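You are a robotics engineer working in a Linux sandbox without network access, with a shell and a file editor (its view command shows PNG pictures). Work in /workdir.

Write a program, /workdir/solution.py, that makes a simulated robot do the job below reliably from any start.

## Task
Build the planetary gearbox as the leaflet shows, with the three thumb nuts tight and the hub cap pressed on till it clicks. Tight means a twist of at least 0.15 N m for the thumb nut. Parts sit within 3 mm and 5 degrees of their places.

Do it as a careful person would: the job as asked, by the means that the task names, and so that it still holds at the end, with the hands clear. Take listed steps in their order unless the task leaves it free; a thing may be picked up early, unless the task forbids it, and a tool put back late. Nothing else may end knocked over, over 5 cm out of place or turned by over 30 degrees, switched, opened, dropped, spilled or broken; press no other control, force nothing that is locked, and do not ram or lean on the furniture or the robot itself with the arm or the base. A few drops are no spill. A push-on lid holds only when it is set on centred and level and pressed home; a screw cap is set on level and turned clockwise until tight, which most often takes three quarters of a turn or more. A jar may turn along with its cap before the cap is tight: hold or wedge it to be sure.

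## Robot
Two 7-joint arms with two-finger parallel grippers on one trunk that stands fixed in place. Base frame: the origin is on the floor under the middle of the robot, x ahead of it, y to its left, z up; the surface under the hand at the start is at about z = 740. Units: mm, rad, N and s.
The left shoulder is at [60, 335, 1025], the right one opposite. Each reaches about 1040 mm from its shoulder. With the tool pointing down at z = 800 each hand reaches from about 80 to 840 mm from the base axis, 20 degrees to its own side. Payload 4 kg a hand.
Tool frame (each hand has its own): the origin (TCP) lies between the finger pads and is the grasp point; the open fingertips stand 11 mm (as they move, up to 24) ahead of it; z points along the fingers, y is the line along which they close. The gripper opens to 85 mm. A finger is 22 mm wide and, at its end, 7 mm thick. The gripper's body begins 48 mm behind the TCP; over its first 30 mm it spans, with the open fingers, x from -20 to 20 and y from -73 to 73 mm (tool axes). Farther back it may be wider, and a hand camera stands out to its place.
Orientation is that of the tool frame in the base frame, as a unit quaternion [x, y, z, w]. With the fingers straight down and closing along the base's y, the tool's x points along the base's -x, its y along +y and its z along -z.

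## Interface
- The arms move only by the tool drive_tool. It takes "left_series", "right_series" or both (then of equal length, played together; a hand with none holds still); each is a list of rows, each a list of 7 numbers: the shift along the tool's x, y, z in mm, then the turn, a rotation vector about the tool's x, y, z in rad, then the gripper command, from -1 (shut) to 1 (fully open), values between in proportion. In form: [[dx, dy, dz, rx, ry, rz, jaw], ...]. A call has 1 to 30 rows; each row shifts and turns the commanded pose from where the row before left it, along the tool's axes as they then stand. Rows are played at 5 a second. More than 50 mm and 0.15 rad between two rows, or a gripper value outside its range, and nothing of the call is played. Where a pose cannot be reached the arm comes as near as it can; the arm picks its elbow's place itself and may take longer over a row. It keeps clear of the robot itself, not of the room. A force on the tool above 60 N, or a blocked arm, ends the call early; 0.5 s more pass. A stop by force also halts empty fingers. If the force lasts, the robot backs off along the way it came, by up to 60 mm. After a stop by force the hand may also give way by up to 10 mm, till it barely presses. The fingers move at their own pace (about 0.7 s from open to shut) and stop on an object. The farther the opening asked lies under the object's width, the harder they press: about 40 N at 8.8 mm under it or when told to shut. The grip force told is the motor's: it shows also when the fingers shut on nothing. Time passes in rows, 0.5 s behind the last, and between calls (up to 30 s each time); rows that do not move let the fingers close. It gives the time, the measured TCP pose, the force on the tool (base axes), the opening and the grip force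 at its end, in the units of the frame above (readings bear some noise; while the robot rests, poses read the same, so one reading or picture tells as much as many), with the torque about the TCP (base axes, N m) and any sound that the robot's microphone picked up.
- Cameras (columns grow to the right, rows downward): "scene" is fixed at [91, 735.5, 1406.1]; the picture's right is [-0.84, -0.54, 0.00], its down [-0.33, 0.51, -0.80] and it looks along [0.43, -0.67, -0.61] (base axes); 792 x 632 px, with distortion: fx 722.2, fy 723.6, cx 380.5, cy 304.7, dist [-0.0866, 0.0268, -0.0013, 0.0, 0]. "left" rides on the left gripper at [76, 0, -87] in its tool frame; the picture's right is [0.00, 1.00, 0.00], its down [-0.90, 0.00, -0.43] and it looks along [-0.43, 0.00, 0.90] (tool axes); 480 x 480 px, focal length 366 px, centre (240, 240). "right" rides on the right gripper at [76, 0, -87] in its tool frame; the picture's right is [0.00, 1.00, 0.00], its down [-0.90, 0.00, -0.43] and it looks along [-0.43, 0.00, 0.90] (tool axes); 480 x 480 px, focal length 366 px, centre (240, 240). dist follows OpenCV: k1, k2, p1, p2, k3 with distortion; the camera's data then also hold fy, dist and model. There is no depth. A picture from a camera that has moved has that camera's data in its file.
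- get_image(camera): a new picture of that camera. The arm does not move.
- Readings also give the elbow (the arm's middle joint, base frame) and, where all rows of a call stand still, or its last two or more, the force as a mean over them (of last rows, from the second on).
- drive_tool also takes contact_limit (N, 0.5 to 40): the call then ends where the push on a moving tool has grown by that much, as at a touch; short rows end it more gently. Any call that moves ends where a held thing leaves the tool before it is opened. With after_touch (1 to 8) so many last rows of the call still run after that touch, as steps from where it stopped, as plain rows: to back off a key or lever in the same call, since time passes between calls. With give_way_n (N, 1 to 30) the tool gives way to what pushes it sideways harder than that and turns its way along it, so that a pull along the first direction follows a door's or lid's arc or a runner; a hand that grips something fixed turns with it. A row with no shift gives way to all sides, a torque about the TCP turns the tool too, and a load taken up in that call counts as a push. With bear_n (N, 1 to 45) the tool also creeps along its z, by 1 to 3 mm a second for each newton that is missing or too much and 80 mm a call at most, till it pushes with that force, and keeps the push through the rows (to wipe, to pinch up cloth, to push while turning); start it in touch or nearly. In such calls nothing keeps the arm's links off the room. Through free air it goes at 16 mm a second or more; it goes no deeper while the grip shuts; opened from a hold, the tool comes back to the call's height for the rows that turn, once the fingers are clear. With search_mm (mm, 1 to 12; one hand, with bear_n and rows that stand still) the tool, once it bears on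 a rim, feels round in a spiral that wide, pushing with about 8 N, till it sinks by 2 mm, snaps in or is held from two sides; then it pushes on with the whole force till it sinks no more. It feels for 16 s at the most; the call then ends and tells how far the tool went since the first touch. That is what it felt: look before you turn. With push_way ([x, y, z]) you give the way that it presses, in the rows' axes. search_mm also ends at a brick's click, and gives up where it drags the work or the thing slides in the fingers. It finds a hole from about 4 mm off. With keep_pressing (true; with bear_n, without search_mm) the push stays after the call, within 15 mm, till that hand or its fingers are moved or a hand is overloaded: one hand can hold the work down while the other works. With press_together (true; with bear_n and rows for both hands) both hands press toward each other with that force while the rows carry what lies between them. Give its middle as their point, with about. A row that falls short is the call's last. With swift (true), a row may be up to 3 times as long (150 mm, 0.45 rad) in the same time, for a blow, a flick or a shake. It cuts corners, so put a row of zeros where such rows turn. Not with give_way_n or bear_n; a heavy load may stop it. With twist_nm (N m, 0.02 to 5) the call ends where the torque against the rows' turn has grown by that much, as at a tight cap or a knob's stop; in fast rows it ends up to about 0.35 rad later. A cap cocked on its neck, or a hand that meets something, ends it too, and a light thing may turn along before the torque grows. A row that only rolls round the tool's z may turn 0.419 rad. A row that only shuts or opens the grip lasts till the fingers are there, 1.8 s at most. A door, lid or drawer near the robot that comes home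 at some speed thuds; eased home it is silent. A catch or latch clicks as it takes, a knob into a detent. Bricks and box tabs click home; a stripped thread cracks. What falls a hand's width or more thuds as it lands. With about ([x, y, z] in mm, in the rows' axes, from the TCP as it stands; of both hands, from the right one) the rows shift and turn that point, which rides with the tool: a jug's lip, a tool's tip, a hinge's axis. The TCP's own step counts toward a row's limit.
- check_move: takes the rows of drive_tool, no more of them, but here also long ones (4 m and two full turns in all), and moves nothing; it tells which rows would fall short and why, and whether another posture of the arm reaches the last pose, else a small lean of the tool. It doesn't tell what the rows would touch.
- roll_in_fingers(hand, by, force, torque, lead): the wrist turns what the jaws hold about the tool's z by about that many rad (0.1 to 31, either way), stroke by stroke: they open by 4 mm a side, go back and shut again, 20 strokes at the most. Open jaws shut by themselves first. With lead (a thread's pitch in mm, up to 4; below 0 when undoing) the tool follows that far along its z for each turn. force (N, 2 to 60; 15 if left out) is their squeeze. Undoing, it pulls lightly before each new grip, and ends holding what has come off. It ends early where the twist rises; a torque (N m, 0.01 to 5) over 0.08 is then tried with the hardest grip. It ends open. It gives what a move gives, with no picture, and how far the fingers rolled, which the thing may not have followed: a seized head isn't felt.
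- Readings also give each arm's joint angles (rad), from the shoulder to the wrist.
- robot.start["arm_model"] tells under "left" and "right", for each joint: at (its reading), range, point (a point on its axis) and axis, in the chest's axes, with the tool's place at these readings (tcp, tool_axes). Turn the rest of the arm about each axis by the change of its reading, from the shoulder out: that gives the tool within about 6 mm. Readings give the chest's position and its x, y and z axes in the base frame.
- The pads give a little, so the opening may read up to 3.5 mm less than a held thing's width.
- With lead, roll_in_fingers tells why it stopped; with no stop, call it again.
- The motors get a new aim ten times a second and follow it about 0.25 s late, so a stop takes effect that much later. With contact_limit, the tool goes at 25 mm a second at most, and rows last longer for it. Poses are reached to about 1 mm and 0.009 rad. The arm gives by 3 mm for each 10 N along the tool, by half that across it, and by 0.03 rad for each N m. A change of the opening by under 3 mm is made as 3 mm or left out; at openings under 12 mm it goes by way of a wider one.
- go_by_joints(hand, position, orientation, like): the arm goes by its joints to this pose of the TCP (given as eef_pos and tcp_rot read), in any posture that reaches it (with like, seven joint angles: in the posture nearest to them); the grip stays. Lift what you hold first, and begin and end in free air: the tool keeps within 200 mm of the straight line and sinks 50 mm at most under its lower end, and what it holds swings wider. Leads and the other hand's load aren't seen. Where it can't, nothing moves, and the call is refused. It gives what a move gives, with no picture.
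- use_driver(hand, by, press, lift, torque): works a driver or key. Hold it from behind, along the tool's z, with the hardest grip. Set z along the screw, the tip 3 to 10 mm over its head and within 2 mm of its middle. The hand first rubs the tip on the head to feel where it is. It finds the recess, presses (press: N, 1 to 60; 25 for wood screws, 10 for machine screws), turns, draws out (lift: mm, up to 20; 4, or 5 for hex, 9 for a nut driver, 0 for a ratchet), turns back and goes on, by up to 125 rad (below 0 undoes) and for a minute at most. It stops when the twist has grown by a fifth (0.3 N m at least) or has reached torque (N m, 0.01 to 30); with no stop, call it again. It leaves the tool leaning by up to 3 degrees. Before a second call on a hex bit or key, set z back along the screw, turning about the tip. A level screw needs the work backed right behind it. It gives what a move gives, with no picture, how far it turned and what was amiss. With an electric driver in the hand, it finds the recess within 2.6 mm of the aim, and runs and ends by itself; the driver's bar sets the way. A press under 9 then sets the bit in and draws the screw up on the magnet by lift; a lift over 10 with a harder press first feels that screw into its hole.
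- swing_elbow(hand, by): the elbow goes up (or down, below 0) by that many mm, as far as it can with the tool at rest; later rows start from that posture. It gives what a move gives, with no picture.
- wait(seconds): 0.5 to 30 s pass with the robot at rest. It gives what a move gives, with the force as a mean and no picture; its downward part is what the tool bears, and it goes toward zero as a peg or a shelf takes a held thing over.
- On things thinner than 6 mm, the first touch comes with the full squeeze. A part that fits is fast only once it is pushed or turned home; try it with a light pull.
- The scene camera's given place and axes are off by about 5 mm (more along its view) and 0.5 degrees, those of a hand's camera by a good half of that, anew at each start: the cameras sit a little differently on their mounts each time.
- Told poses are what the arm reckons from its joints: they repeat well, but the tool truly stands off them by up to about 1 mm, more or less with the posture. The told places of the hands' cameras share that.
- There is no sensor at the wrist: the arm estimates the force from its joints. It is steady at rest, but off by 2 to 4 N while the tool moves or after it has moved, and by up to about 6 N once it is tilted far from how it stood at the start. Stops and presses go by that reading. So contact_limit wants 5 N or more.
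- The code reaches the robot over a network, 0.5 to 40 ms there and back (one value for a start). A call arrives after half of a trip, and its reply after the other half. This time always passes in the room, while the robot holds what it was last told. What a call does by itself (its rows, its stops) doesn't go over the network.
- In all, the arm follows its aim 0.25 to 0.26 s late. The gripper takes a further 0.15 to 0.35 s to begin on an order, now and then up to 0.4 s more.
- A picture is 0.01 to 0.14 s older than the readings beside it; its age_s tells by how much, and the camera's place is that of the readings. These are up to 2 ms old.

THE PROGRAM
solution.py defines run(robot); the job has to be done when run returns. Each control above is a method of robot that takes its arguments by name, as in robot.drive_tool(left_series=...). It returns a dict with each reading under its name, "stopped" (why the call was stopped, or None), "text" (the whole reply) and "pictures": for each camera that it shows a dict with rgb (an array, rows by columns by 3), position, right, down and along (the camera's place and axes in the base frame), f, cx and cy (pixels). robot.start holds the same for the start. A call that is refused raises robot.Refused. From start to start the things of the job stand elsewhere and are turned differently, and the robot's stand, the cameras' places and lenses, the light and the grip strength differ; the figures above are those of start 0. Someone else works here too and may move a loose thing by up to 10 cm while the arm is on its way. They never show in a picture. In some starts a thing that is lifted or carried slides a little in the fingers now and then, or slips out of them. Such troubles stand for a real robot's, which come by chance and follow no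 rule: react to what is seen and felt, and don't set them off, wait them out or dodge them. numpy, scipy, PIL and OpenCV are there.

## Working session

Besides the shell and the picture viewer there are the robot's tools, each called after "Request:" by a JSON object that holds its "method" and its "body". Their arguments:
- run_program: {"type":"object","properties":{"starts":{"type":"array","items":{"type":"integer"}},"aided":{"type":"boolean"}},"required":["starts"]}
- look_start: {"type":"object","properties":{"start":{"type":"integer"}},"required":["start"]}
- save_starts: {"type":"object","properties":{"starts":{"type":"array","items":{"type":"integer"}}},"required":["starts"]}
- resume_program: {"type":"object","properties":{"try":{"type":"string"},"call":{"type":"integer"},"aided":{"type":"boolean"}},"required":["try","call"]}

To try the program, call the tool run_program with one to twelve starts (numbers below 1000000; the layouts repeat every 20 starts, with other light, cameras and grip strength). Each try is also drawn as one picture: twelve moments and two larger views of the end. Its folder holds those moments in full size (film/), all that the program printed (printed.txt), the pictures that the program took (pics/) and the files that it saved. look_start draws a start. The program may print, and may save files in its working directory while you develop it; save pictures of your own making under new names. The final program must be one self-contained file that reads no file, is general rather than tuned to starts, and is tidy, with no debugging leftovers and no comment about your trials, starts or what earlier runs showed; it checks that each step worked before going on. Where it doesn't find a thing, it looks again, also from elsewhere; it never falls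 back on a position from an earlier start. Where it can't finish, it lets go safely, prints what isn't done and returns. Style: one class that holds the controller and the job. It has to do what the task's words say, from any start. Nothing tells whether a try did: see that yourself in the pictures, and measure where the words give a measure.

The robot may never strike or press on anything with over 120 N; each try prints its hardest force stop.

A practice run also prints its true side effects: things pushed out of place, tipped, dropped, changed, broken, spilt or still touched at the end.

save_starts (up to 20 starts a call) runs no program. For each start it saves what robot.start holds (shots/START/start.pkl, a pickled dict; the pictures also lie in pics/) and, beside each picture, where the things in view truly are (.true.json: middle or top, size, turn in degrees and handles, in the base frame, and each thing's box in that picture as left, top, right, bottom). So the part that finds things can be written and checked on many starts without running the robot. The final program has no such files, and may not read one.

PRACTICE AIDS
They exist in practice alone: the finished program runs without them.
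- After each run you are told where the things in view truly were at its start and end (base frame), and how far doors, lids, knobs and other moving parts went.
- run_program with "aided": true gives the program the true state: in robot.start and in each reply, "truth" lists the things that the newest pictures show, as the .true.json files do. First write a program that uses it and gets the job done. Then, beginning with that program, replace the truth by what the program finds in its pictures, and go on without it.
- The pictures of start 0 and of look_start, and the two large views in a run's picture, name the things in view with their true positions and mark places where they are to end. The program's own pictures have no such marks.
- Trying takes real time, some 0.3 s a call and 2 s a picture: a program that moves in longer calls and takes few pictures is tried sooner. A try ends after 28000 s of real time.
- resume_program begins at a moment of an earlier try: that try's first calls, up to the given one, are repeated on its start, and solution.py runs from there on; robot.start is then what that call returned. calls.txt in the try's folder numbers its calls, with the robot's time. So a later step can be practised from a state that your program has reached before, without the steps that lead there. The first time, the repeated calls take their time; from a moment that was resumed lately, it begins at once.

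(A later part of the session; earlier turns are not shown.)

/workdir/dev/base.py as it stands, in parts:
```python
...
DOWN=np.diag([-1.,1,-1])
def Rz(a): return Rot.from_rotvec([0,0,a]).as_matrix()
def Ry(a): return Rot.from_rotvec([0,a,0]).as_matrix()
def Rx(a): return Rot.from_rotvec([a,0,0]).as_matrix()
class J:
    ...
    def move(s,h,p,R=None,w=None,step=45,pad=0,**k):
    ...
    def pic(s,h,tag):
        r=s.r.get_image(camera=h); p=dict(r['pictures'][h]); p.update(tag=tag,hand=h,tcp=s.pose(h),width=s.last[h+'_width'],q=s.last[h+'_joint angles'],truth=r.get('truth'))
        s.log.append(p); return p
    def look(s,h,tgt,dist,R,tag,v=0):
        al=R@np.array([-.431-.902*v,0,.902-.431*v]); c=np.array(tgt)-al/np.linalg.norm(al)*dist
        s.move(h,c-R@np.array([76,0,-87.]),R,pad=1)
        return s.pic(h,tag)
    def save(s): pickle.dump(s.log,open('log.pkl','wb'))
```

Request:
{"method": "run_program", "body": {"starts": [1,3,8,13], "aided": true}}

```text
start 1: the program ran to its end; ended at 44 s after 34 calls; force stops 0; side effects: none; picture: runs/007_start1/film.png
truly, at the start (base frame, mm): gearbox plate middle [607.0, 94.0, 766.0], turned -86.0 degrees; ball bearing middle [455.0, 440.0, 758.0], turned -90.0 degrees; ball bearing middle [455.0, 380.0, 758.0], turned -90.0 degrees; ball bearing middle [455.0, 320.0, 758.0], turned -90.0 degrees; ball bearing middle [455.0, 260.0, 758.0], turned -90.0 degrees; planet gear middle [509.0, 420.0, 756.0], turned 163.0 degrees; gear spacer middle [550.0, 482.0, 758.0], turned 54.0 degrees; planet gear middle [571.0, 298.0, 756.0], turned 117.0 degrees; gear spacer middle [600.0, 237.0, 758.0], turned 12.0 degrees; planet gear middle [516.0, 226.0, 756.0], turned -170.0 degrees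; gear spacer middle [621.0, 305.0, 758.0], turned 151.0 degrees; sun gear middle [667.0, 368.0, 761.0], turned 21.0 degrees; ring gear middle [605.0, -93.0, 756.0], turned -177.0 degrees; spider plate middle [649.0, -257.0, 758.0], turned -70.0 degrees; hand wheel middle [494.0, -334.0, 761.0], turned -163.0 degrees; thumb nut middle [501.0, -79.0, 756.0], turned 28.0 degrees
truly, at the end (base frame, mm): gearbox plate middle [607.0, 94.0, 766.0], turned -86.0 degrees; ball bearing middle [455.0, 440.0, 758.0], turned -90.0 degrees; ball bearing middle [455.0, 380.0, 758.0], turned -90.0 degrees; ball bearing middle [455.0, 320.0, 758.0], turned -90.0 degrees; ball bearing middle [455.0, 260.0, 758.0], turned -90.0 degrees; planet gear middle [509.0, 420.0, 756.0], turned 163.0 degrees; gear spacer middle [550.0, 482.0, 758.0], turned 54.0 degrees; planet gear middle [571.0, 298.0, 756.0], turned 117.0 degrees; gear spacer middle [600.0, 237.0, 758.0], turned 12.0 degrees; planet gear middle [516.0, 226.0, 756.0], turned -170.0 degrees; gear spacer middle [621.0, 305.0, 758.0], turned 151.0 degrees; sun gear middle [667.0, 368.0, 761.0], turned 21.0 degrees; ring gear middle [605.0, -93.0, 756.0], turned -177.0 degrees; spider plate middle [649.0, -257.0, 758.0], turned -70.0 degrees; hand wheel middle [494.0, -334.0, 761.0], turned -163.0 degrees; thumb nut middle [501.0, -79.0, 756.0], turned 28.0 degrees
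left 0 [-0.028, 0.867, -1.007, 1.279, 0.719, 1.368, 2.196]
left 0 [0.012, 1.049, -0.913, 1.216, 0.81, 1.243, 2.227]
left 1.5 [0.141, 0.958, -0.597, 1.189, 0.534, 1.147, 0.887]
left 3 [0.278, 0.901, -0.258, 1.18, 0.225, 1.086, -0.405]
left 3 [0.298, 0.934, -0.253, 0.771, 0.202, 1.454, -0.332]
right 0 [0.463, 1.051, -0.873, 0.733, 0.726, 1.564, 2.14]
right 0 [0.461, 1.232, -0.85, 0.639, 0.792, 1.466, 2.213]
right to [607.  88. 832.] err [-2.6  0.7 -1.4] [-0.001  0.001 -0.54 ] None
right 1.5 [0.407, 1.459, -1.726, 0.627, 1.628, 1.754, 3.063]
right to [613.  93. 832.] err [-8.8 -6.  -1.7] [-0.002  0.    -2.032] None
right 3 [0.405, 1.471, -1.766, 0.637, 1.667, 1.768, 3.068]
right to [660.  86. 932.] err [-82.7 -38.   -0.5] [-0.    -0.    -2.032] None
right 3 [0.302, 1.293, -1.7, 0.787, 1.457, 1.855, 2.986]
right to [ 557.   94. 1000.] err [ 47.8   3.  -32. ] [ 0.008  0.001 -1.364] None
right to [ 400. -400. 1080.] err [-311.5  547.6  -33.9] [ 0.004 -0.009 -1.363] None

start 3: the program ran to its end; ended at 42 s after 34 calls; force stops 0; side effects: none; picture: runs/007_start3/film.png
truly, at the start (base frame, mm): gearbox plate middle [647.0, -23.0, 766.0], turned -83.0 degrees; ball bearing middle [436.0, 334.0, 758.0], turned -91.0 degrees; ball bearing middle [434.0, 274.0, 758.0], turned -91.0 degrees; ball bearing middle [433.0, 214.0, 758.0], turned -91.0 degrees; ball bearing middle [432.0, 154.0, 758.0], turned -91.0 degrees; planet gear middle [491.0, 336.0, 756.0], turned 75.0 degrees; gear spacer middle [687.0, 389.0, 747.0], turned 169.0 degrees; planet gear middle [529.0, 251.0, 756.0], turned 165.0 degrees; gear spacer middle [474.0, 237.0, 758.0], turned -6.0 degrees; planet gear middle [474.0, -7.0, 747.0], turned 18.0 degrees; gear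 spacer middle [608.0, 157.0, 758.0], turned -70.0 degrees; sun gear middle [611.0, 301.0, 761.0], turned 17.0 degrees; ring gear middle [575.0, -219.0, 756.0], turned -86.0 degrees; spider plate middle [663.0, -351.0, 758.0], turned -70.0 degrees; hand wheel middle [539.0, -359.0, 772.0], turned -90.0 degrees; thumb nut middle [439.0, -144.0, 756.0], turned 5.0 degrees
truly, at the end (base frame, mm): gearbox plate middle [647.0, -23.0, 766.0], turned -83.0 degrees; ball bearing middle [436.0, 334.0, 758.0], turned -91.0 degrees; ball bearing middle [434.0, 274.0, 758.0], turned -91.0 degrees; ball bearing middle [433.0, 214.0, 758.0], turned -91.0 degrees; ball bearing middle [432.0, 154.0, 758.0], turned -91.0 degrees; planet gear middle [491.0, 336.0, 756.0], turned 75.0 degrees; gear spacer middle [687.0, 389.0, 747.0], turned 169.0 degrees; planet gear middle [529.0, 251.0, 756.0], turned 165.0 degrees; gear spacer middle [474.0, 237.0, 758.0], turned -6.0 degrees; planet gear middle [474.0, -7.0, 747.0], turned 18.0 degrees; gear spacer middle [608.0, 157.0, 758.0], turned -70.0 degrees; sun gear middle [611.0, 301.0, 761.0], turned 17.0 degrees; ring gear middle [575.0, -219.0, 756.0], turned -86.0 degrees; spider plate middle [663.0, -351.0, 758.0], turned -70.0 degrees; hand wheel middle [539.0, -359.0, 772.0], turned -90.0 degrees; thumb nut middle [439.0, -144.0, 756.0], turned 5.0 degrees
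left 0 [0.304, 1.045, -0.942, 0.799, 0.773, 1.559, 2.222]
left 0 [0.316, 1.229, -0.911, 0.691, 0.846, 1.464, 2.295]
left 1.5 [0.377, 1.208, -0.714, 0.63, 0.667, 1.443, 0.866]
left 3 [0.412, 1.18, -0.499, 0.613, 0.466, 1.415, -0.55]
left to [700. -31. 932.] err [-20.1   3.3 -40.1] [-0.002 -0.006 -0.005] None
left 3 [0.518, 1.33, -0.466, 0.017, 0.464, 1.791, -0.38]
left to [ 597.  -23. 1000.] err [-20.5   3.8 -41.4] [-0.    -0.008 -0.003] None
left to [ 400.  400. 1080.] err [-21.1   4.2 -42.3] [ 0.    -0.004 -0.004] None
right 0 [0.182, 0.991, -0.958, 0.949, 0.756, 1.497, 2.231]
right 0 [0.206, 1.169, -0.887, 0.853, 0.81, 1.389, 2.299]
right to [647. -29. 832.] err [-2.8  1.3 -0.7] [-0.001  0.001 -0.6  ] None
right 1.5 [0.133, 1.41, -1.585, 0.841, 1.457, 1.689, 3.06]
right to [653. -24. 832.] err [-9.1 -3.9 -0.2] [-0.005  0.003 -2.093] None
right 3 [0.141, 1.468, -1.74, 0.84, 1.604, 1.768, 3.061]
right to [700. -31. 932.] err [-84.5 -35.    0. ] [-0.002  0.003 -2.093] None
right 3 [0.045, 1.278, -1.691, 0.942, 1.396, 1.838, 3.021]
right to [ 597.  -23. 1000.] err [ 62.   25.  -14.9] [ 0.002  0.002 -1.775] None
right to [ 400. -400. 1080.] err [-56.1 657.4 -20.7] [ 0.011 -0.    -1.702] None

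start 8: the program ran to its end; ended at 41 s after 34 calls; force stops 0; side effects: none; picture: runs/007_start8/film.png
truly, at the start (base frame, mm): gearbox plate middle [531.0, 33.0, 766.0], turned -108.0 degrees; ball bearing middle [355.0, 390.0, 758.0], turned -90.0 degrees; ball bearing middle [355.0, 330.0, 758.0], turned -90.0 degrees; ball bearing middle [355.0, 270.0, 758.0], turned -90.0 degrees; ball bearing middle [355.0, 210.0, 758.0], turned -90.0 degrees; planet gear middle [415.0, 453.0, 752.0], turned 91.0 degrees; gear spacer middle [327.0, 453.0, 749.0], turned 152.0 degrees; planet gear middle [425.0, 300.0, 756.0], turned -79.0 degrees; gear spacer middle [292.0, 301.0, 747.0], turned -90.0 degrees; planet gear middle [377.0, 68.0, 747.0], turned 108.0 degrees; gear spacer middle [499.0, 259.0, 758.0], turned 139.0 degrees; sun gear middle [598.0, 438.0, 759.0], turned -38.0 degrees; ring gear middle [530.0, -154.0, 756.0], turned -6.0 degrees; spider plate middle [549.0, -307.0, 758.0], turned -70.0 degrees; hand wheel middle [425.0, -397.0, 763.0], turned 94.0 degrees; thumb nut middle [305.0, -184.0, 749.0], turned -107.0 degrees
truly, at the end (base frame, mm): gearbox plate middle [531.0, 33.0, 766.0], turned -108.0 degrees; ball bearing middle [355.0, 270.0, 758.0], turned -90.0 degrees; ball bearing middle [355.0, 210.0, 758.0], turned -90.0 degrees; planet gear middle [415.0, 453.0, 752.0], turned 91.0 degrees; planet gear middle [425.0, 300.0, 756.0], turned -79.0 degrees; gear spacer middle [292.0, 301.0, 747.0], turned -90.0 degrees; planet gear middle [377.0, 68.0, 747.0], turned 108.0 degrees; gear spacer middle [499.0, 259.0, 758.0], turned 139.0 degrees; sun gear middle [598.0, 438.0, 759.0], turned -38.0 degrees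; ring gear middle [530.0, -154.0, 756.0], turned -6.0 degrees; spider plate middle [549.0, -307.0, 758.0], turned -70.0 degrees; hand wheel middle [425.0, -397.0, 763.0], turned 94.0 degrees; hub cap middle [278.0, -336.0, 747.0], turned 178.0 degrees; parts board middle [460.0, 300.0, 750.0], turned -90.0 degrees
left 0 [0.087, 0.799, -1.014, 1.419, 0.684, 1.3, 1.995]
left 0 [0.119, 0.981, -0.908, 1.386, 0.794, 1.161, 2.016]
left 1.5 [0.272, 0.876, -0.571, 1.363, 0.503, 1.045, 0.709]
left 3 [0.44, 0.813, -0.209, 1.361, 0.178, 0.986, -0.538]
left 3 [0.429, 0.812, -0.213, 1.014, 0.154, 1.33, -0.466]
right 0 [0.255, 0.873, -0.991, 1.255, 0.714, 1.37, 1.939]
right 0 [0.258, 1.051, -0.923, 1.222, 0.82, 1.243, 1.97]
right 1.5 [0.176, 1.518, -1.836, 1.213, 1.616, 1.838, 3.061]
right to [537.  32. 832.] err [-7.5 -5.  -0. ] [-0.    -0.002 -1.69 ] None
right 3 [0.178, 1.518, -1.834, 1.211, 1.614, 1.838, 3.06]
right to [584.  25. 932.] err [-66.7 -44.1  -0.2] [-0.    -0.002 -1.69 ] None
right 3 [0.082, 1.316, -1.826, 1.25, 1.401, 1.89, 3.06]
right to [ 481.   33. 1000.] err [55.6 49.4 -0.4] [ 0.001 -0.008 -1.692] None
right to [ 400. -400. 1080.] err [-283.2  614.5   -0.6] [-0.    -0.009 -1.695] None

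start 13: the program ran to its end; ended at 41 s after 34 calls; force stops 0; side effects: none; picture: runs/007_start13/film.png
truly, at the start (base frame, mm): gearbox plate middle [435.0, 45.0, 766.0], turned -83.0 degrees; ball bearing middle [305.0, 390.0, 758.0], turned -90.0 degrees; ball bearing middle [305.0, 330.0, 758.0], turned -90.0 degrees; ball bearing middle [305.0, 270.0, 758.0], turned -90.0 degrees; ball bearing middle [305.0, 210.0, 758.0], turned -90.0 degrees; planet gear middle [332.0, 447.0, 753.0], turned -144.0 degrees; gear spacer middle [355.0, 338.0, 758.0], turned -14.0 degrees; planet gear middle [259.0, 290.0, 754.0], turned 179.0 degrees; gear spacer middle [478.0, 180.0, 758.0], turned -5.0 degrees; planet gear middle [375.0, 220.0, 756.0], turned -68.0 degrees; gear spacer middle [338.0, 275.0, 758.0], turned 177.0 degrees; sun gear middle [537.0, 421.0, 761.0], turned 0.0 degrees; ring gear middle [421.0, -148.0, 756.0], turned -85.0 degrees; spider plate middle [511.0, -279.0, 758.0], turned -69.0 degrees; hand wheel middle [392.0, -260.0, 772.0], turned 9.0 degrees; thumb nut middle [256.0, -129.0, 747.0], turned -136.0 degrees
truly, at the end (base frame, mm): gearbox plate middle [435.0, 45.0, 766.0], turned -83.0 degrees; ball bearing middle [305.0, 390.0, 758.0], turned -90.0 degrees; ball bearing middle [305.0, 330.0, 758.0], turned -90.0 degrees; ball bearing middle [305.0, 270.0, 758.0], turned -90.0 degrees; ball bearing middle [305.0, 210.0, 758.0], turned -90.0 degrees; planet gear middle [332.0, 447.0, 753.0], turned -144.0 degrees; gear spacer middle [355.0, 338.0, 758.0], turned -14.0 degrees; planet gear middle [259.0, 290.0, 754.0], turned 179.0 degrees; gear spacer middle [478.0, 180.0, 758.0], turned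 -5.0 degrees; planet gear middle [375.0, 220.0, 756.0], turned -68.0 degrees; gear spacer middle [338.0, 275.0, 758.0], turned 177.0 degrees; sun gear middle [537.0, 421.0, 761.0], turned 0.0 degrees; ring gear middle [421.0, -148.0, 756.0], turned -85.0 degrees; spider plate middle [511.0, -279.0, 758.0], turned -69.0 degrees; hand wheel middle [392.0, -260.0, 772.0], turned 9.0 degrees; thumb nut middle [256.0, -129.0, 747.0], turned -136.0 degrees
left 0 [0.08, 0.62, -1.012, 1.717, 0.576, 1.136, 1.878]
left 0 [0.134, 0.815, -0.866, 1.721, 0.74, 0.967, 1.852]
left 1.5 [0.34, 0.703, -0.497, 1.7, 0.422, 0.846, 0.618]
left 3 [0.581, 0.644, -0.087, 1.702, 0.07, 0.798, -0.555]
left 3 [0.541, 0.593, -0.093, 1.419, 0.054, 1.133, -0.494]
right 0 [0.309, 0.759, -1.005, 1.491, 0.658, 1.257, 1.744]
right 0 [0.316, 0.93, -0.895, 1.496, 0.78, 1.098, 1.761]
right 1.5 [0.178, 1.171, -1.33, 1.487, 1.141, 1.381, 3.06]
right to [441.  44. 832.] err [-4.7 -5.3  0.2] [ 0.004  0.002 -1.387] None
right 3 [0.197, 1.524, -1.843, 1.491, 1.546, 1.841, 3.058]
right to [488.  37. 932.] err [-50.3 -46.    0. ] [ 0.002 -0.    -1.387] None
right 3 [0.148, 1.428, -2.044, 1.489, 1.456, 2.047, 3.058]
right to [ 385.   45. 1000.] err [40.6 49.6  0.2] [-0.005  0.002 -1.382] None
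right to [ 400. -400. 1080.] err [-353.2  407.9  -10.2] [ 0.004 -0.006 -1.191] None
```

```bash
cd /workdir; ls -la --time-style=full-iso runs/007* runs/010* | cut -c24-120; ls -d runs/*
```

```text
nt    4096 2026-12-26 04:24:19.579437160 +0000 .
nt    4096 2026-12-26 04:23:36.351435337 +0000 ..
nt     685 1970-01-01 00:00:00.000000000 +0000 calls.txt
nt    4096 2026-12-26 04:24:19.575437160 +0000 film
nt 1158081 1970-01-01 00:00:00.000000000 +0000 film.png
nt 9717428 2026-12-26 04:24:10.389421686 +0000 log.pkl
nt    4096 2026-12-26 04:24:04.039436505 +0000 pics
nt     979 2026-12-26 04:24:10.386712054 +0000 printed.txt
nt    2695 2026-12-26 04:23:19.365644411 +0000 solution.py



nt    4096 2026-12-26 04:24:14.859436961 +0000 .
nt    4096 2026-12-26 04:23:36.351435337 +0000 ..
nt     683 1970-01-01 00:00:00.000000000 +0000 calls.txt
nt    4096 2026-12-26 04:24:14.851436961 +0000 film
nt 1163315 1970-01-01 00:00:00.000000000 +0000 film.png
nt 9717428 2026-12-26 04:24:06.239436598 +0000 log.pkl
nt    4096 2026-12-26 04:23:59.967436333 +0000 pics
nt     895 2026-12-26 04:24:06.236138415 +0000 printed.txt
nt    2695 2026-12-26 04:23:19.739397628 +0000 solution.py



nt    4096 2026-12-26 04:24:16.095437014 +0000 .
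nt    4096 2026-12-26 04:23:36.351435337 +0000 ..
nt     685 1970-01-01 00:00:00.000000000 +0000 calls.txt
nt    4096 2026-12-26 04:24:16.091437013 +0000 film
nt 1187109 1970-01-01 00:00:00.000000000 +0000 film.png
nt 9717428 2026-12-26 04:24:06.083436591 +0000 log.pkl
nt    4096 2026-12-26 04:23:58.761892979 +0000 pics
nt    1208 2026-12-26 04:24:06.067949645 +0000 printed.txt
nt    2695 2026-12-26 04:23:17.828302331 +0000 solution.py



nt    4096 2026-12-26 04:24:35.307437824 +0000 .
nt    4096 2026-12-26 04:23:36.351435337 +0000 ..
nt     683 1970-01-01 00:00:00.000000000 +0000 calls.txt
nt    4096 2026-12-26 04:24:35.299437824 +0000 film
nt 1201849 1970-01-01 00:00:00.000000000 +0000 film.png
nt 9717428 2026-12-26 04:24:26.860702377 +0000 log.pkl
nt    4096 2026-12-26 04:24:21.748098360 +0000 pics
nt     895 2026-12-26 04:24:26.857971565 +0000 printed.txt
nt    2695 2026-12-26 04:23:36.360759267 +0000 solution.py
runs/002_start1
runs/003_start0
runs/004_start0
runs/005_start0
runs/006_start0
runs/007_start1
runs/007_start13
runs/007_start3
runs/007_start8ls: cannot access 'runs/010*': No such file or directory
```

```bash
cd /workdir
python3 - <<'EOF'
import pickle,numpy as np,cv2
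np.set_printoptions(suppress=True,linewidth=200)
L=pickle.load(open('runs/007_start8/log.pkl','rb'))
for p in L[:9]:
    t,R=p['tcp']; print(p['hand'],p['tag'],(R.T@(p['position']-t)).round(2),(R.T@p['along']).round(4))
cv2.imwrite('tmp/a.png',np.vstack([np.hstack([L[i]['rgb'] for i in r]) for r in ((0,1,7,8),(2,3,4,5))])[:,:,::-1])
EOF
```

```text
left survey [ 75.1    0.82 -87.2 ] [-0.4316 -0.0004  0.9021]
left survey [ 75.57   0.9  -87.35] [-0.4308  0.0014  0.9024]
left calib [ 75.3    0.67 -87.2 ] [-0.4308  0.0003  0.9024]
left calib [ 75.37   0.8  -87.15] [-0.432   0.0009  0.9018]
left calib [ 75.22  -0.85 -87.31] [-0.4317  0.0005  0.902 ]
left calib [ 77.08  -0.85 -87.14] [-0.4296 -0.0014  0.903 ]
left calib [ 77.5   -0.86 -87.24] [-0.4295 -0.0008  0.9031]
right survey [ 75.43   0.3  -87.05] [-0.4309  0.0004  0.9025]
right survey [ 75.4    0.47 -87.4 ] [-0.4312 -0.      0.9023]
```

View /workdir/tmp/a.png

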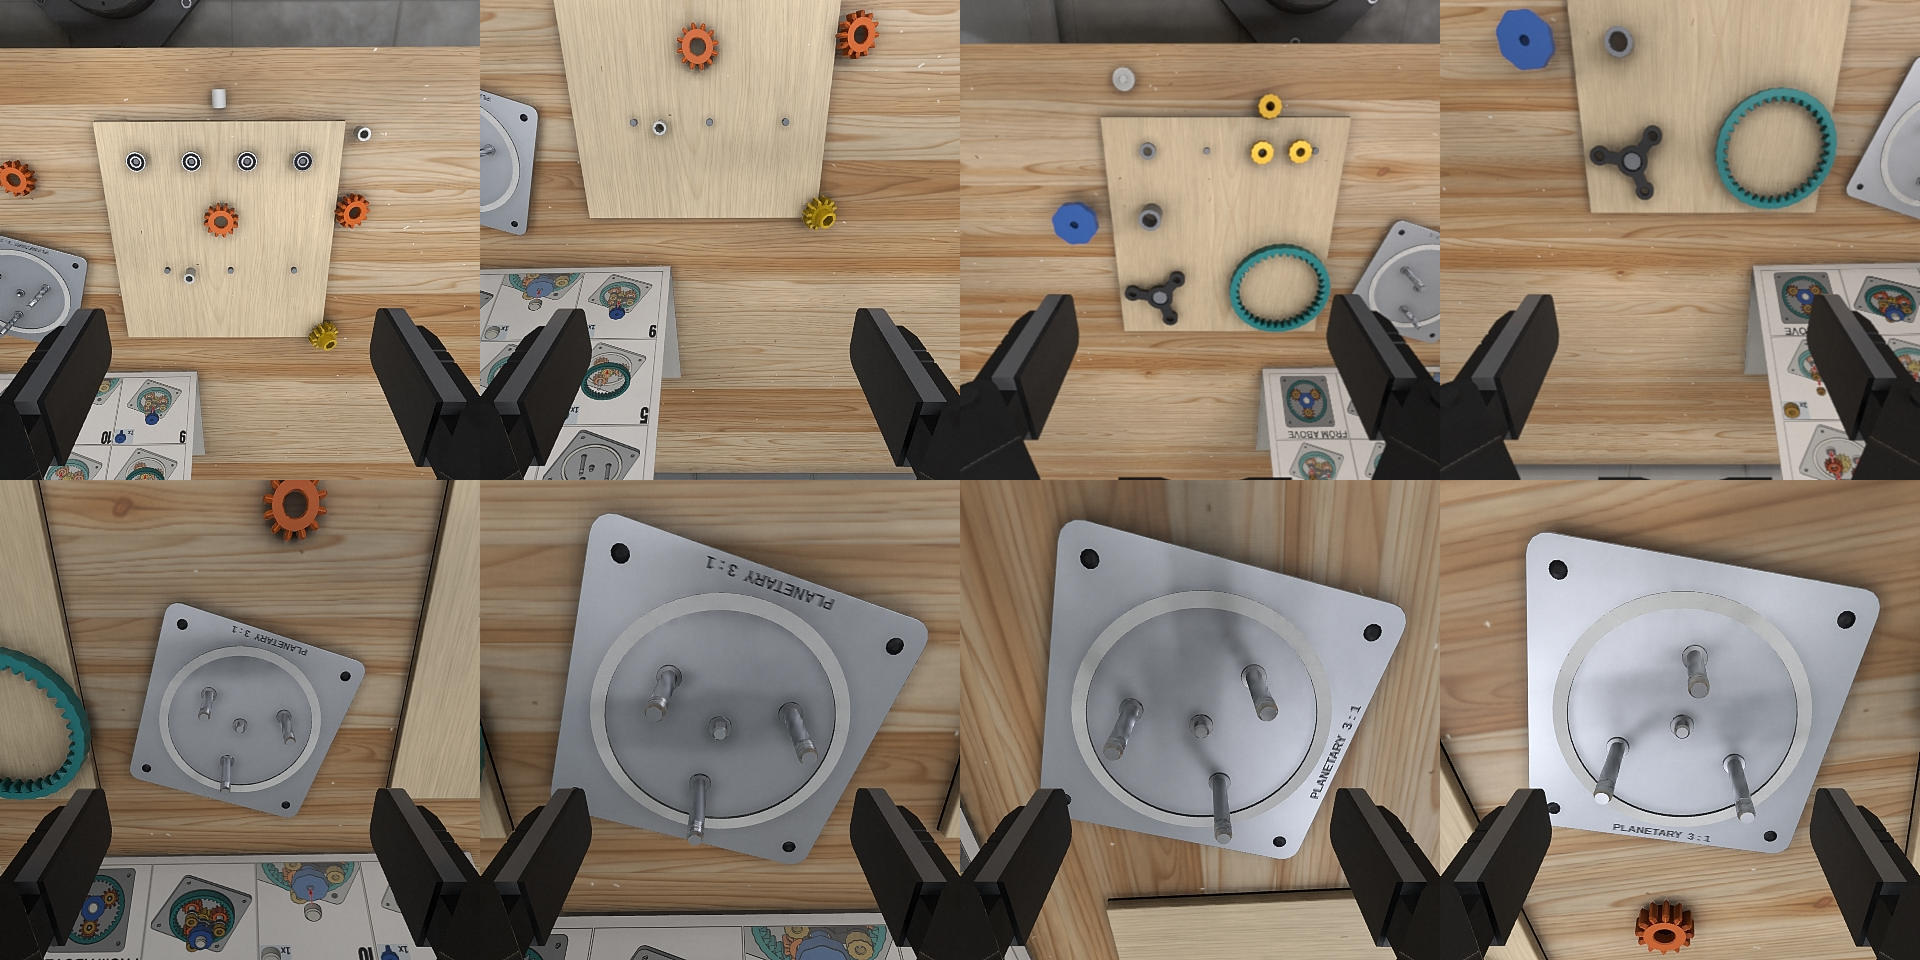

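```bash
cd /workdir; cat > tmp/rect.py <<'EOF'
import numpy as np,cv2
def rect(p,c,z,half,s,yaw=0,grid=10):
    g=np.arange(-half,half,1/s); U,V=np.meshgrid(g,g)
    X=c[0]+np.cos(yaw)*U+np.sin(yaw)*V; Y=c[1]+np.sin(yaw)*U-np.cos(yaw)*V
    P=np.dstack([X,Y,X*0+z])-p['position']
    d=P@p['along']; im=cv2.remap(p['rgb'],(p['f']*(P@p['right'])/d+p['cx']-.5).astype('f4'),(p['f']*(P@p['down'])/d+p['cy']-.5).astype('f4'),cv2.INTER_CUBIC)
    if grid:
      for k in np.arange(-(half//grid)*grid,half,grid):
        for m in np.arange(-(half//grid)*grid,half,grid):
            cv2.circle(im,(int((k+half)*s),int((m+half)*s)),1 if (k or m) else 3,(255,0,0),-1)
    return im[:,:,::-1]
EOF
python3 - <<'EOF'
import sys; sys.path.insert(0,'tmp')
from rect import *
import pickle
np.set_printoptions(suppress=True,linewidth=200)
L=pickle.load(open('runs/007_start8/log.pkl','rb'))
a=np.arctan2(.431,.9024)
M=np.array([[0,1,0],[-np.cos(a),0,-np.sin(a)],[-np.sin(a),0,np.cos(a)]]).T
for p in L:
    C=np.array([p['right'],p['down'],p['along']]).T; R=C@M.T
    print((p['position']-p['tcp'][0]-R@[76.3,0,-87.2]).round(2),end=' ')
ims=[rect(L[3],(531,33),746,85,5,np.radians(-108)),rect(L[0],(460,300),749,170,2.5,0,20)]
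cv2.imwrite('tmp/a.png',np.hstack(ims))
EOF
```

```text
[1.26 0.78 0.05] [0.71 1.06 0.13] [ 0.98  0.73 -0.01] [1.02 0.9  0.04] [0.85 1.09 0.17] [ 1.05  0.87 -0.19] [ 1.46  0.74 -0.1 ] [ 0.87  0.36 -0.16] [0.92 0.48 0.21] [ 0.88  0.38 -0.02] [ 0.73  0.19 -0.27] [ 0.95  0.44 -0.24] [ 0.92  0.55 -0.18] [ 0.83  0.47 -0.35] 
```

View /workdir/tmp/a.png

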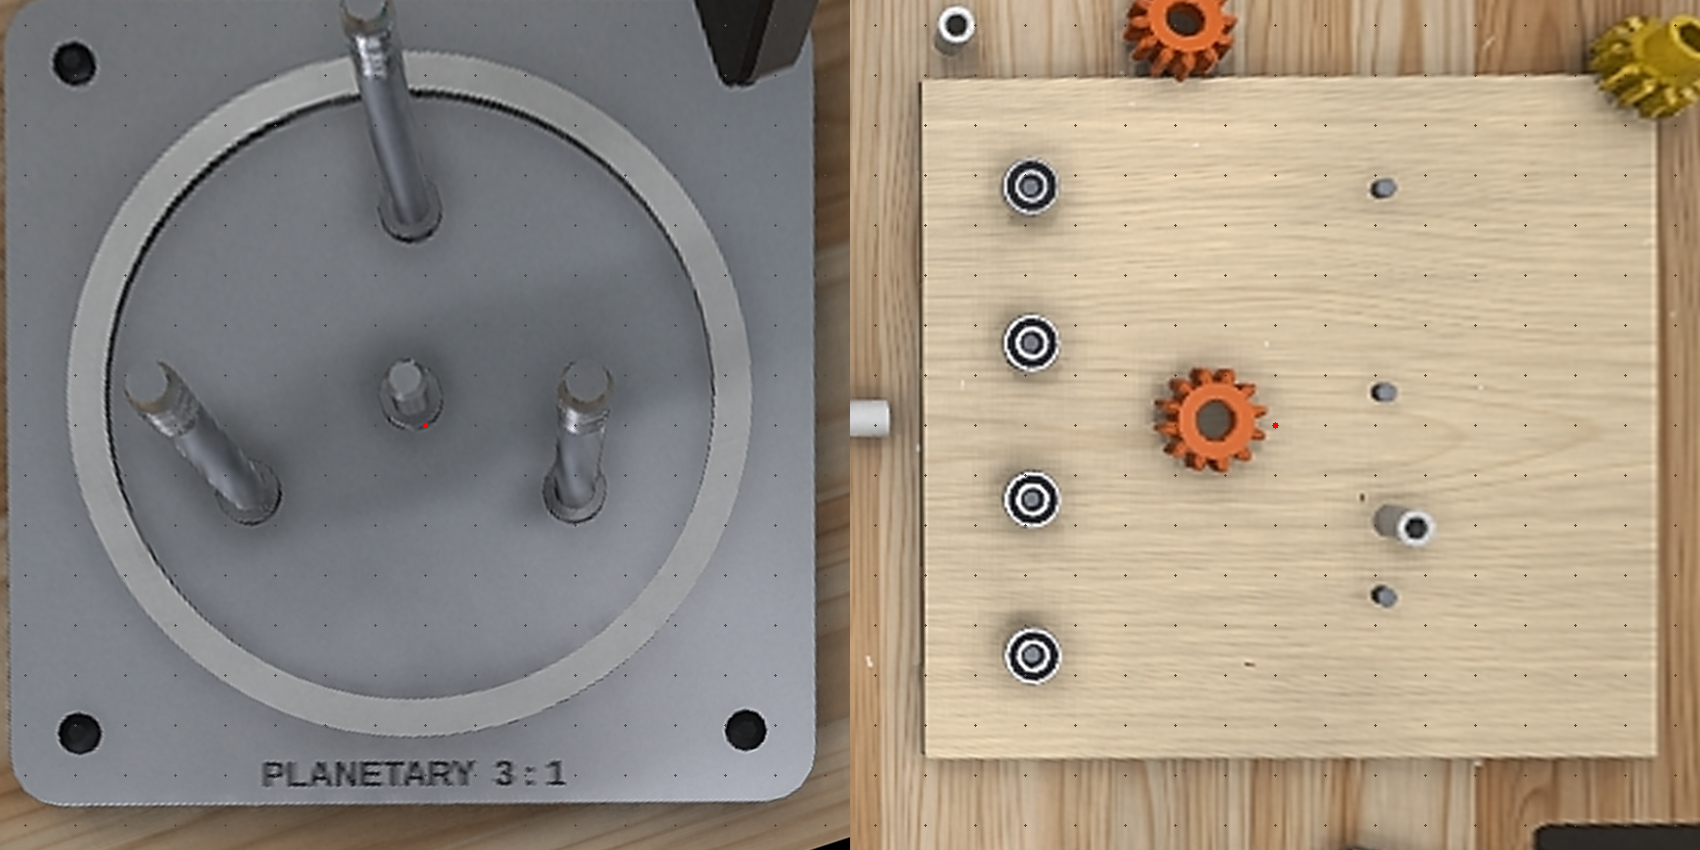

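```bash
cd /workdir; cat > dev/e2.py <<'EOF'
def run(robot):
    j=J(robot); T=robot.start['truth']
    def th(n,i=0): return [t for t in T if t['name']==n][i]
    p=robot.start['pictures']['right']; d=p['along']+(198-240)/p['f']*p['right']+(113-240)/p['f']*p['down']; cap=p['position']+d*(764-p['position'][2])/d[2]
    print(cap)
    jobs=[('left','planet',th('planet gear',1)['centre'],41,753,np.radians(155+15-150)),('left','spacer',th('gear spacer',2)['centre'],14,760,0),('left','bearing',th('ball bearing',1)['centre'],22,756,1.57),
          ('left','sun',th('sun gear')['centre'],22,762,0),
          ('right','nut',th('thumb nut')['centre'],25,756,0),('right','cap',cap,20,758,0),('right','wheel',th('hand wheel')['centre'],50,778,0)]
    for h,n,c,w,tip,yaw in jobs:
        o='right' if h=='left' else 'left'; sg=1 if h=='left' else -1
        S=np.array([480,sg*40,930.])
        Rv=Rx(sg*1.45)@DOWN
        if n in('planet','nut'):
            j.move(h,[400,sg*400,1000],DOWN); j.move(o,[400,-sg*400,1000],DOWN)
            j.look(o,S-[0,0,22],175,Rv,'empty')
        ahead=np.interp(w,[0,21,34,51,68,85],[24,24.2,23.2,20.7,17,11])
        R=Rz(yaw)@DOWN
        j.move(h,[c[0],c[1],880],R,w=w+16)
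        j.move(h,[c[0],c[1],tip+ahead+30],pad=1); j.pic(h,n+'_pre')
        j.move(h,[c[0],c[1],tip+ahead],step=15)
        j.move(h,j.aim[h][0],w=max(0,w-12)); print(n,j.last[h+'_width'],j.last[h+'_grasp_force'],j.last[h+'_force'])
        j.move(h,[c[0],c[1],880],step=25,pad=1); j.pic(h,n+'_held')
        Rh=Rz(sg*1.12)@DOWN
        j.move(h,S,Rh,pad=1); j.pic(o,n+'_side')
        Rh2=Rh@Ry(.8)
        j.move(h,S-[0,0,22]-Rh2@[0,0,22],Rh2,pad=1); j.pic(o,n+'_under')
        j.move(h,[c[0],c[1],880],R)
        j.move(h,[c[0],c[1],tip+ahead+20]); j.move(h,[c[0],c[1],tip+ahead+.5],contact_limit=6)
        j.move(h,j.aim[h][0],w=w+16); j.move(h,[c[0],c[1],880])
    print(robot.check_move(left_series=[[-400,0,0,0,0,0,1],[-400,0,0,0,0,0,1]]))
    print(robot.check_move(left_series=[[0,0,-10,0,0,0,1]]))
    j.save()
EOF
cat dev/base.py dev/e2.py > solution.py
```

```text
(no output)
```

Request:
{"method": "run_program", "body": {"starts": [4], "aided": true}}

```text
start 4: the program ran to its end; ended at 141 s after 122 calls; force stops 0; side effects: none; picture: runs/008_start4/film.png
truly, at the start (base frame, mm): gearbox plate middle [448.0, -64.0, 766.0], turned -89.0 degrees; ball bearing middle [336.0, 307.0, 758.0], turned -95.0 degrees; ball bearing middle [330.0, 248.0, 758.0], turned -95.0 degrees; ball bearing middle [325.0, 188.0, 758.0], turned -95.0 degrees; ball bearing middle [320.0, 128.0, 758.0], turned -95.0 degrees; planet gear middle [475.0, 321.0, 756.0], turned -138.0 degrees; gear spacer middle [341.0, 339.0, 758.0], turned -179.0 degrees; planet gear middle [380.0, 193.0, 756.0], turned 155.0 degrees; gear spacer middle [283.0, 130.0, 758.0], turned -39.0 degrees; planet gear middle [423.0, 120.0, 756.0], turned 54.0 degrees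; gear spacer middle [466.0, 189.0, 758.0], turned -116.0 degrees; sun gear middle [284.0, 290.0, 759.0], turned 171.0 degrees; ring gear middle [412.0, -242.0, 756.0], turned 26.0 degrees; spider plate middle [499.0, -407.0, 758.0], turned -70.0 degrees; hand wheel middle [302.0, -496.0, 763.0], turned 164.0 degrees; thumb nut middle [300.0, -230.0, 756.0], turned -90.0 degrees
truly, at the end (base frame, mm): gearbox plate middle [448.0, -64.0, 766.0], turned -89.0 degrees; planet gear middle [475.0, 321.0, 756.0], turned -138.0 degrees; planet gear middle [423.0, 120.0, 756.0], turned 54.0 degrees; gear spacer middle [466.0, 190.0, 758.0], turned -115.0 degrees; ring gear middle [412.0, -242.0, 756.0], turned 26.0 degrees; spider plate middle [499.0, -407.0, 758.0], turned -70.0 degrees; hand wheel middle [296.0, -510.0, 756.0], turned 171.0 degrees; thumb nut middle [300.0, -230.0, 756.0], turned -90.0 degrees; thumb nut middle [300.0, -290.0, 756.0], turned -90.0 degrees; thumb nut middle [300.0, -350.0, 756.0], turned -90.0 degrees; hub cap middle [399.0, -372.0, 756.0], turned 106.0 degrees; parts board middle [410.0, -330.0, 756.0], turned -90.0 degrees; parts board middle [432.0, 208.0, 750.0], turned -95.0 degrees; leaflet middle [727.0, -38.0, 873.0], turned -93.0 degrees
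ntre': [300.0, -230.0, 756.0], 'size': [25.0, 25.0, 14.0], 'yaw': -90.0, 'tilt': 0, 'foot_top_z': [749.0, 763.0]}], 'pictures': {}}
{'stopped': None, 'text': 'every row is in reach', 'every row is in reach': '', 'truth': [{'name': 'gearbox plate', 'centre': [448.0, -64.0, 766.0], 'size': [156.0, 156.0, 52.0], 'yaw': -89.0, 'tilt': 0, 'foot_top_z': [740.0, 792.0]}, {'name': 'ball bearing', 'centre': [335.0, 307.0, 758.0], 'size': [22.0, 22.0, 7.0], 'yaw': -95.0, 'tilt': 0, 'foot_top_z': [755.0, 762.0]}, {'name': 'ball bearing', 'centre': [330.0, 247.0, 758.0], 'size': [22.0, 22.0, 7.0], 'yaw': -95.0, 'tilt': 0, 'foot_top_z': [755.0, 762.0]}, {'name': 'ball bearing', 'centre': [325.0, 188.0, 758.0], 'size': [22.0, 22.0, 7.0], 'yaw': -95.0, 'tilt': 0, 'foot_top_z': [755.0, 762.0]}, {'name': 'ball bearing', 'centre': [320.0, 128.0, 758.0], 'size': [22.0, 22.0, 7.0], 'yaw': -95.0, 'tilt': 0, 'foot_top_z': [755.0, 762.0]}, {'name': 'planet gear', 'centre': [475.0, 321.0, 756.0], 'size': [41.0, 41.0, 14.0], 'yaw': -138.0, 'tilt': 0, 'foot_top_z': [749.0, 763.0]}, {'name': 'gear spacer', 'centre': [341.0, 339.0, 758.0], 'size': [14.0, 14.0, 18.0], 'yaw': -179.0, 'tilt': 0, 'foot_top_z': [749.0, 767.0]}, {'name': 'planet gear', 'centre': [379.0, 194.0, 756.0], 'size': [41.0, 41.0, 14.0], 'yaw': 155.0, 'tilt': 0, 'foot_top_z': [749.0, 763.0]}, {'name': 'gear spacer', 'centre': [283.0, 130.0, 758.0], 'size': [14.0, 14.0, 18.0], 'yaw': -39.0, 'tilt': 0, 'foot_top_z': [749.0, 767.0]}, {'name': 'planet gear', 'centre': [423.0, 120.0, 756.0], 'size': [41.0, 41.0, 14.0], 'yaw': 54.0, 'tilt': 0, 'foot_top_z': [749.0, 763.0]}, {'name': 'gear spacer', 'centre': [466.0, 190.0, 758.0], 'size': [14.0, 14.0, 18.0], 'yaw': -115.0, 'tilt': 0, 'foot_top_z': [749.0, 767.0]}, {'name': 'sun gear', 'centre':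 [282.0, 290.0, 758.0], 'size': [41.0, 41.0, 25.0], 'yaw': 171.0, 'tilt': 20, 'foot_top_z': [739.0, 777.0]}, {'name': 'ring gear', 'centre': [412.0, -242.0, 756.0], 'size': [130.0, 130.0, 14.0], 'yaw': 26.0, 'tilt': 0, 'foot_top_z': [749.0, 763.0]}, {'name': 'spider plate', 'centre': [499.0, -407.0, 758.0], 'size': [83.0, 75.0, 8.0], 'yaw': -70.0, 'tilt': 0, 'foot_top_z': [754.0, 762.0]}, {'name': 'hand wheel', 'centre': [296.0, -510.0, 756.0], 'size': [50.0, 50.0, 47.0], 'yaw': 171.0, 'tilt': 61, 'foot_top_z': [722.0, 789.0]}, {'name': 'thumb nut', 'centre': [300.0, -230.0, 756.0], 'size': [25.0, 25.0, 14.0], 'yaw': -90.0, 'tilt': 0, 'foot_top_z': [749.0, 763.0]}], 'pictures': {}}
```

```bash
cd /workdir; cut -c1-330 runs/008_start4/printed.txt | head -30; python3 - <<'EOF'
import pickle,numpy as np,cv2
L=pickle.load(open('runs/008_start4/log.pkl','rb'))
D={p['tag']:p for p in L}
rows=[]
for k,cy,s in (('held',375,1.7),('side',240,2),('under',240,2)):
    r=[]
    for n in ['planet','spacer','bearing','sun','nut','cap','wheel']:
        hw=int(135/s)
        r.append(cv2.resize(D[n+'_'+k]['rgb'][cy-hw:cy+hw,240-hw:240+hw],(270,270),interpolation=cv2.INTER_CUBIC))
    rows.append(np.hstack(r))
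cv2.imwrite('tmp/a.png',np.vstack(rows)[:,:,::-1])
EOF
```

```text
[ 399.26296622 -371.81758668  764.        ]
planet 40.0 37.6 [-0.4, 0.0, 0.6]
spacer 13.9 40.3 [-0.7, -0.7, 0.0]
bearing 21.9 39.5 [1.6, -1.4, -0.1]
sun 20.1 35.0 [2.1, 1.5, 4.4]
left to [284. 290. 787.] err [1.9 0.3 1.2] [ 0.     0.008 -0.002] stopped in row 1 (left hand): the force on the tool changed by as much as was asked; the commanded p
nut 24.8 39.8 [-1.1, -3.4, 2.0]
right to [ 300. -230.  780.] err [-1.4  0.8  3.3] [ 0.     0.002 -0.004] stopped in row 1 (right hand): the force on the tool changed by as much as was asked; the commanded 
cap 21.6 39.5 [-0.3, -2.9, 2.4]
wheel 50.0 39.8 [-0.9, -0.9, 0.5]
right to [ 302. -496.  819.] err [-3.2 -2.9  4.1] [-0.022  0.002 -0.01 ] None
right to [ 302. -496.  799.] err [-4.  -6.9 15.8] [-0.034 -0.002 -0.014] stopped in row 1 (right hand): the arm was blocked (upper arm on something outside); the commanded p
right to [ 302. -496.  815.] err [-4.3 -7.  -0.3] [-0.034  0.    -0.012] None
right to [ 302. -496.  880.] err [-4.7 -5.2 -1.9] [-0.028  0.    -0.014] None
{'stopped': None, 'text': 'left hand would fall short: row 1, 2 (row 1: joint 7 at its end (1 is at the shoulder); short by 98.0 mm and 0.0 rad; no clear posture reaches the last pose from here)', 'left hand would fall short': 'row 1, 2 (row 1: joint 7 at its end (1 is at the shoulder); short by 98.0 mm and 0.0 rad; no clear pos
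{'stopped': None, 'text': 'every row is in reach', 'every row is in reach': '', 'truth': [{'name': 'gearbox plate', 'centre': [448.0, -64.0, 766.0], 'size': [156.0, 156.0, 52.0], 'yaw': -89.0, 'tilt': 0, 'foot_top_z': [740.0, 792.0]}, {'name': 'ball bearing', 'centre': [335.0, 307.0, 758.0], 'size': [22.0, 22.0, 7.0], 'yaw': -95
```

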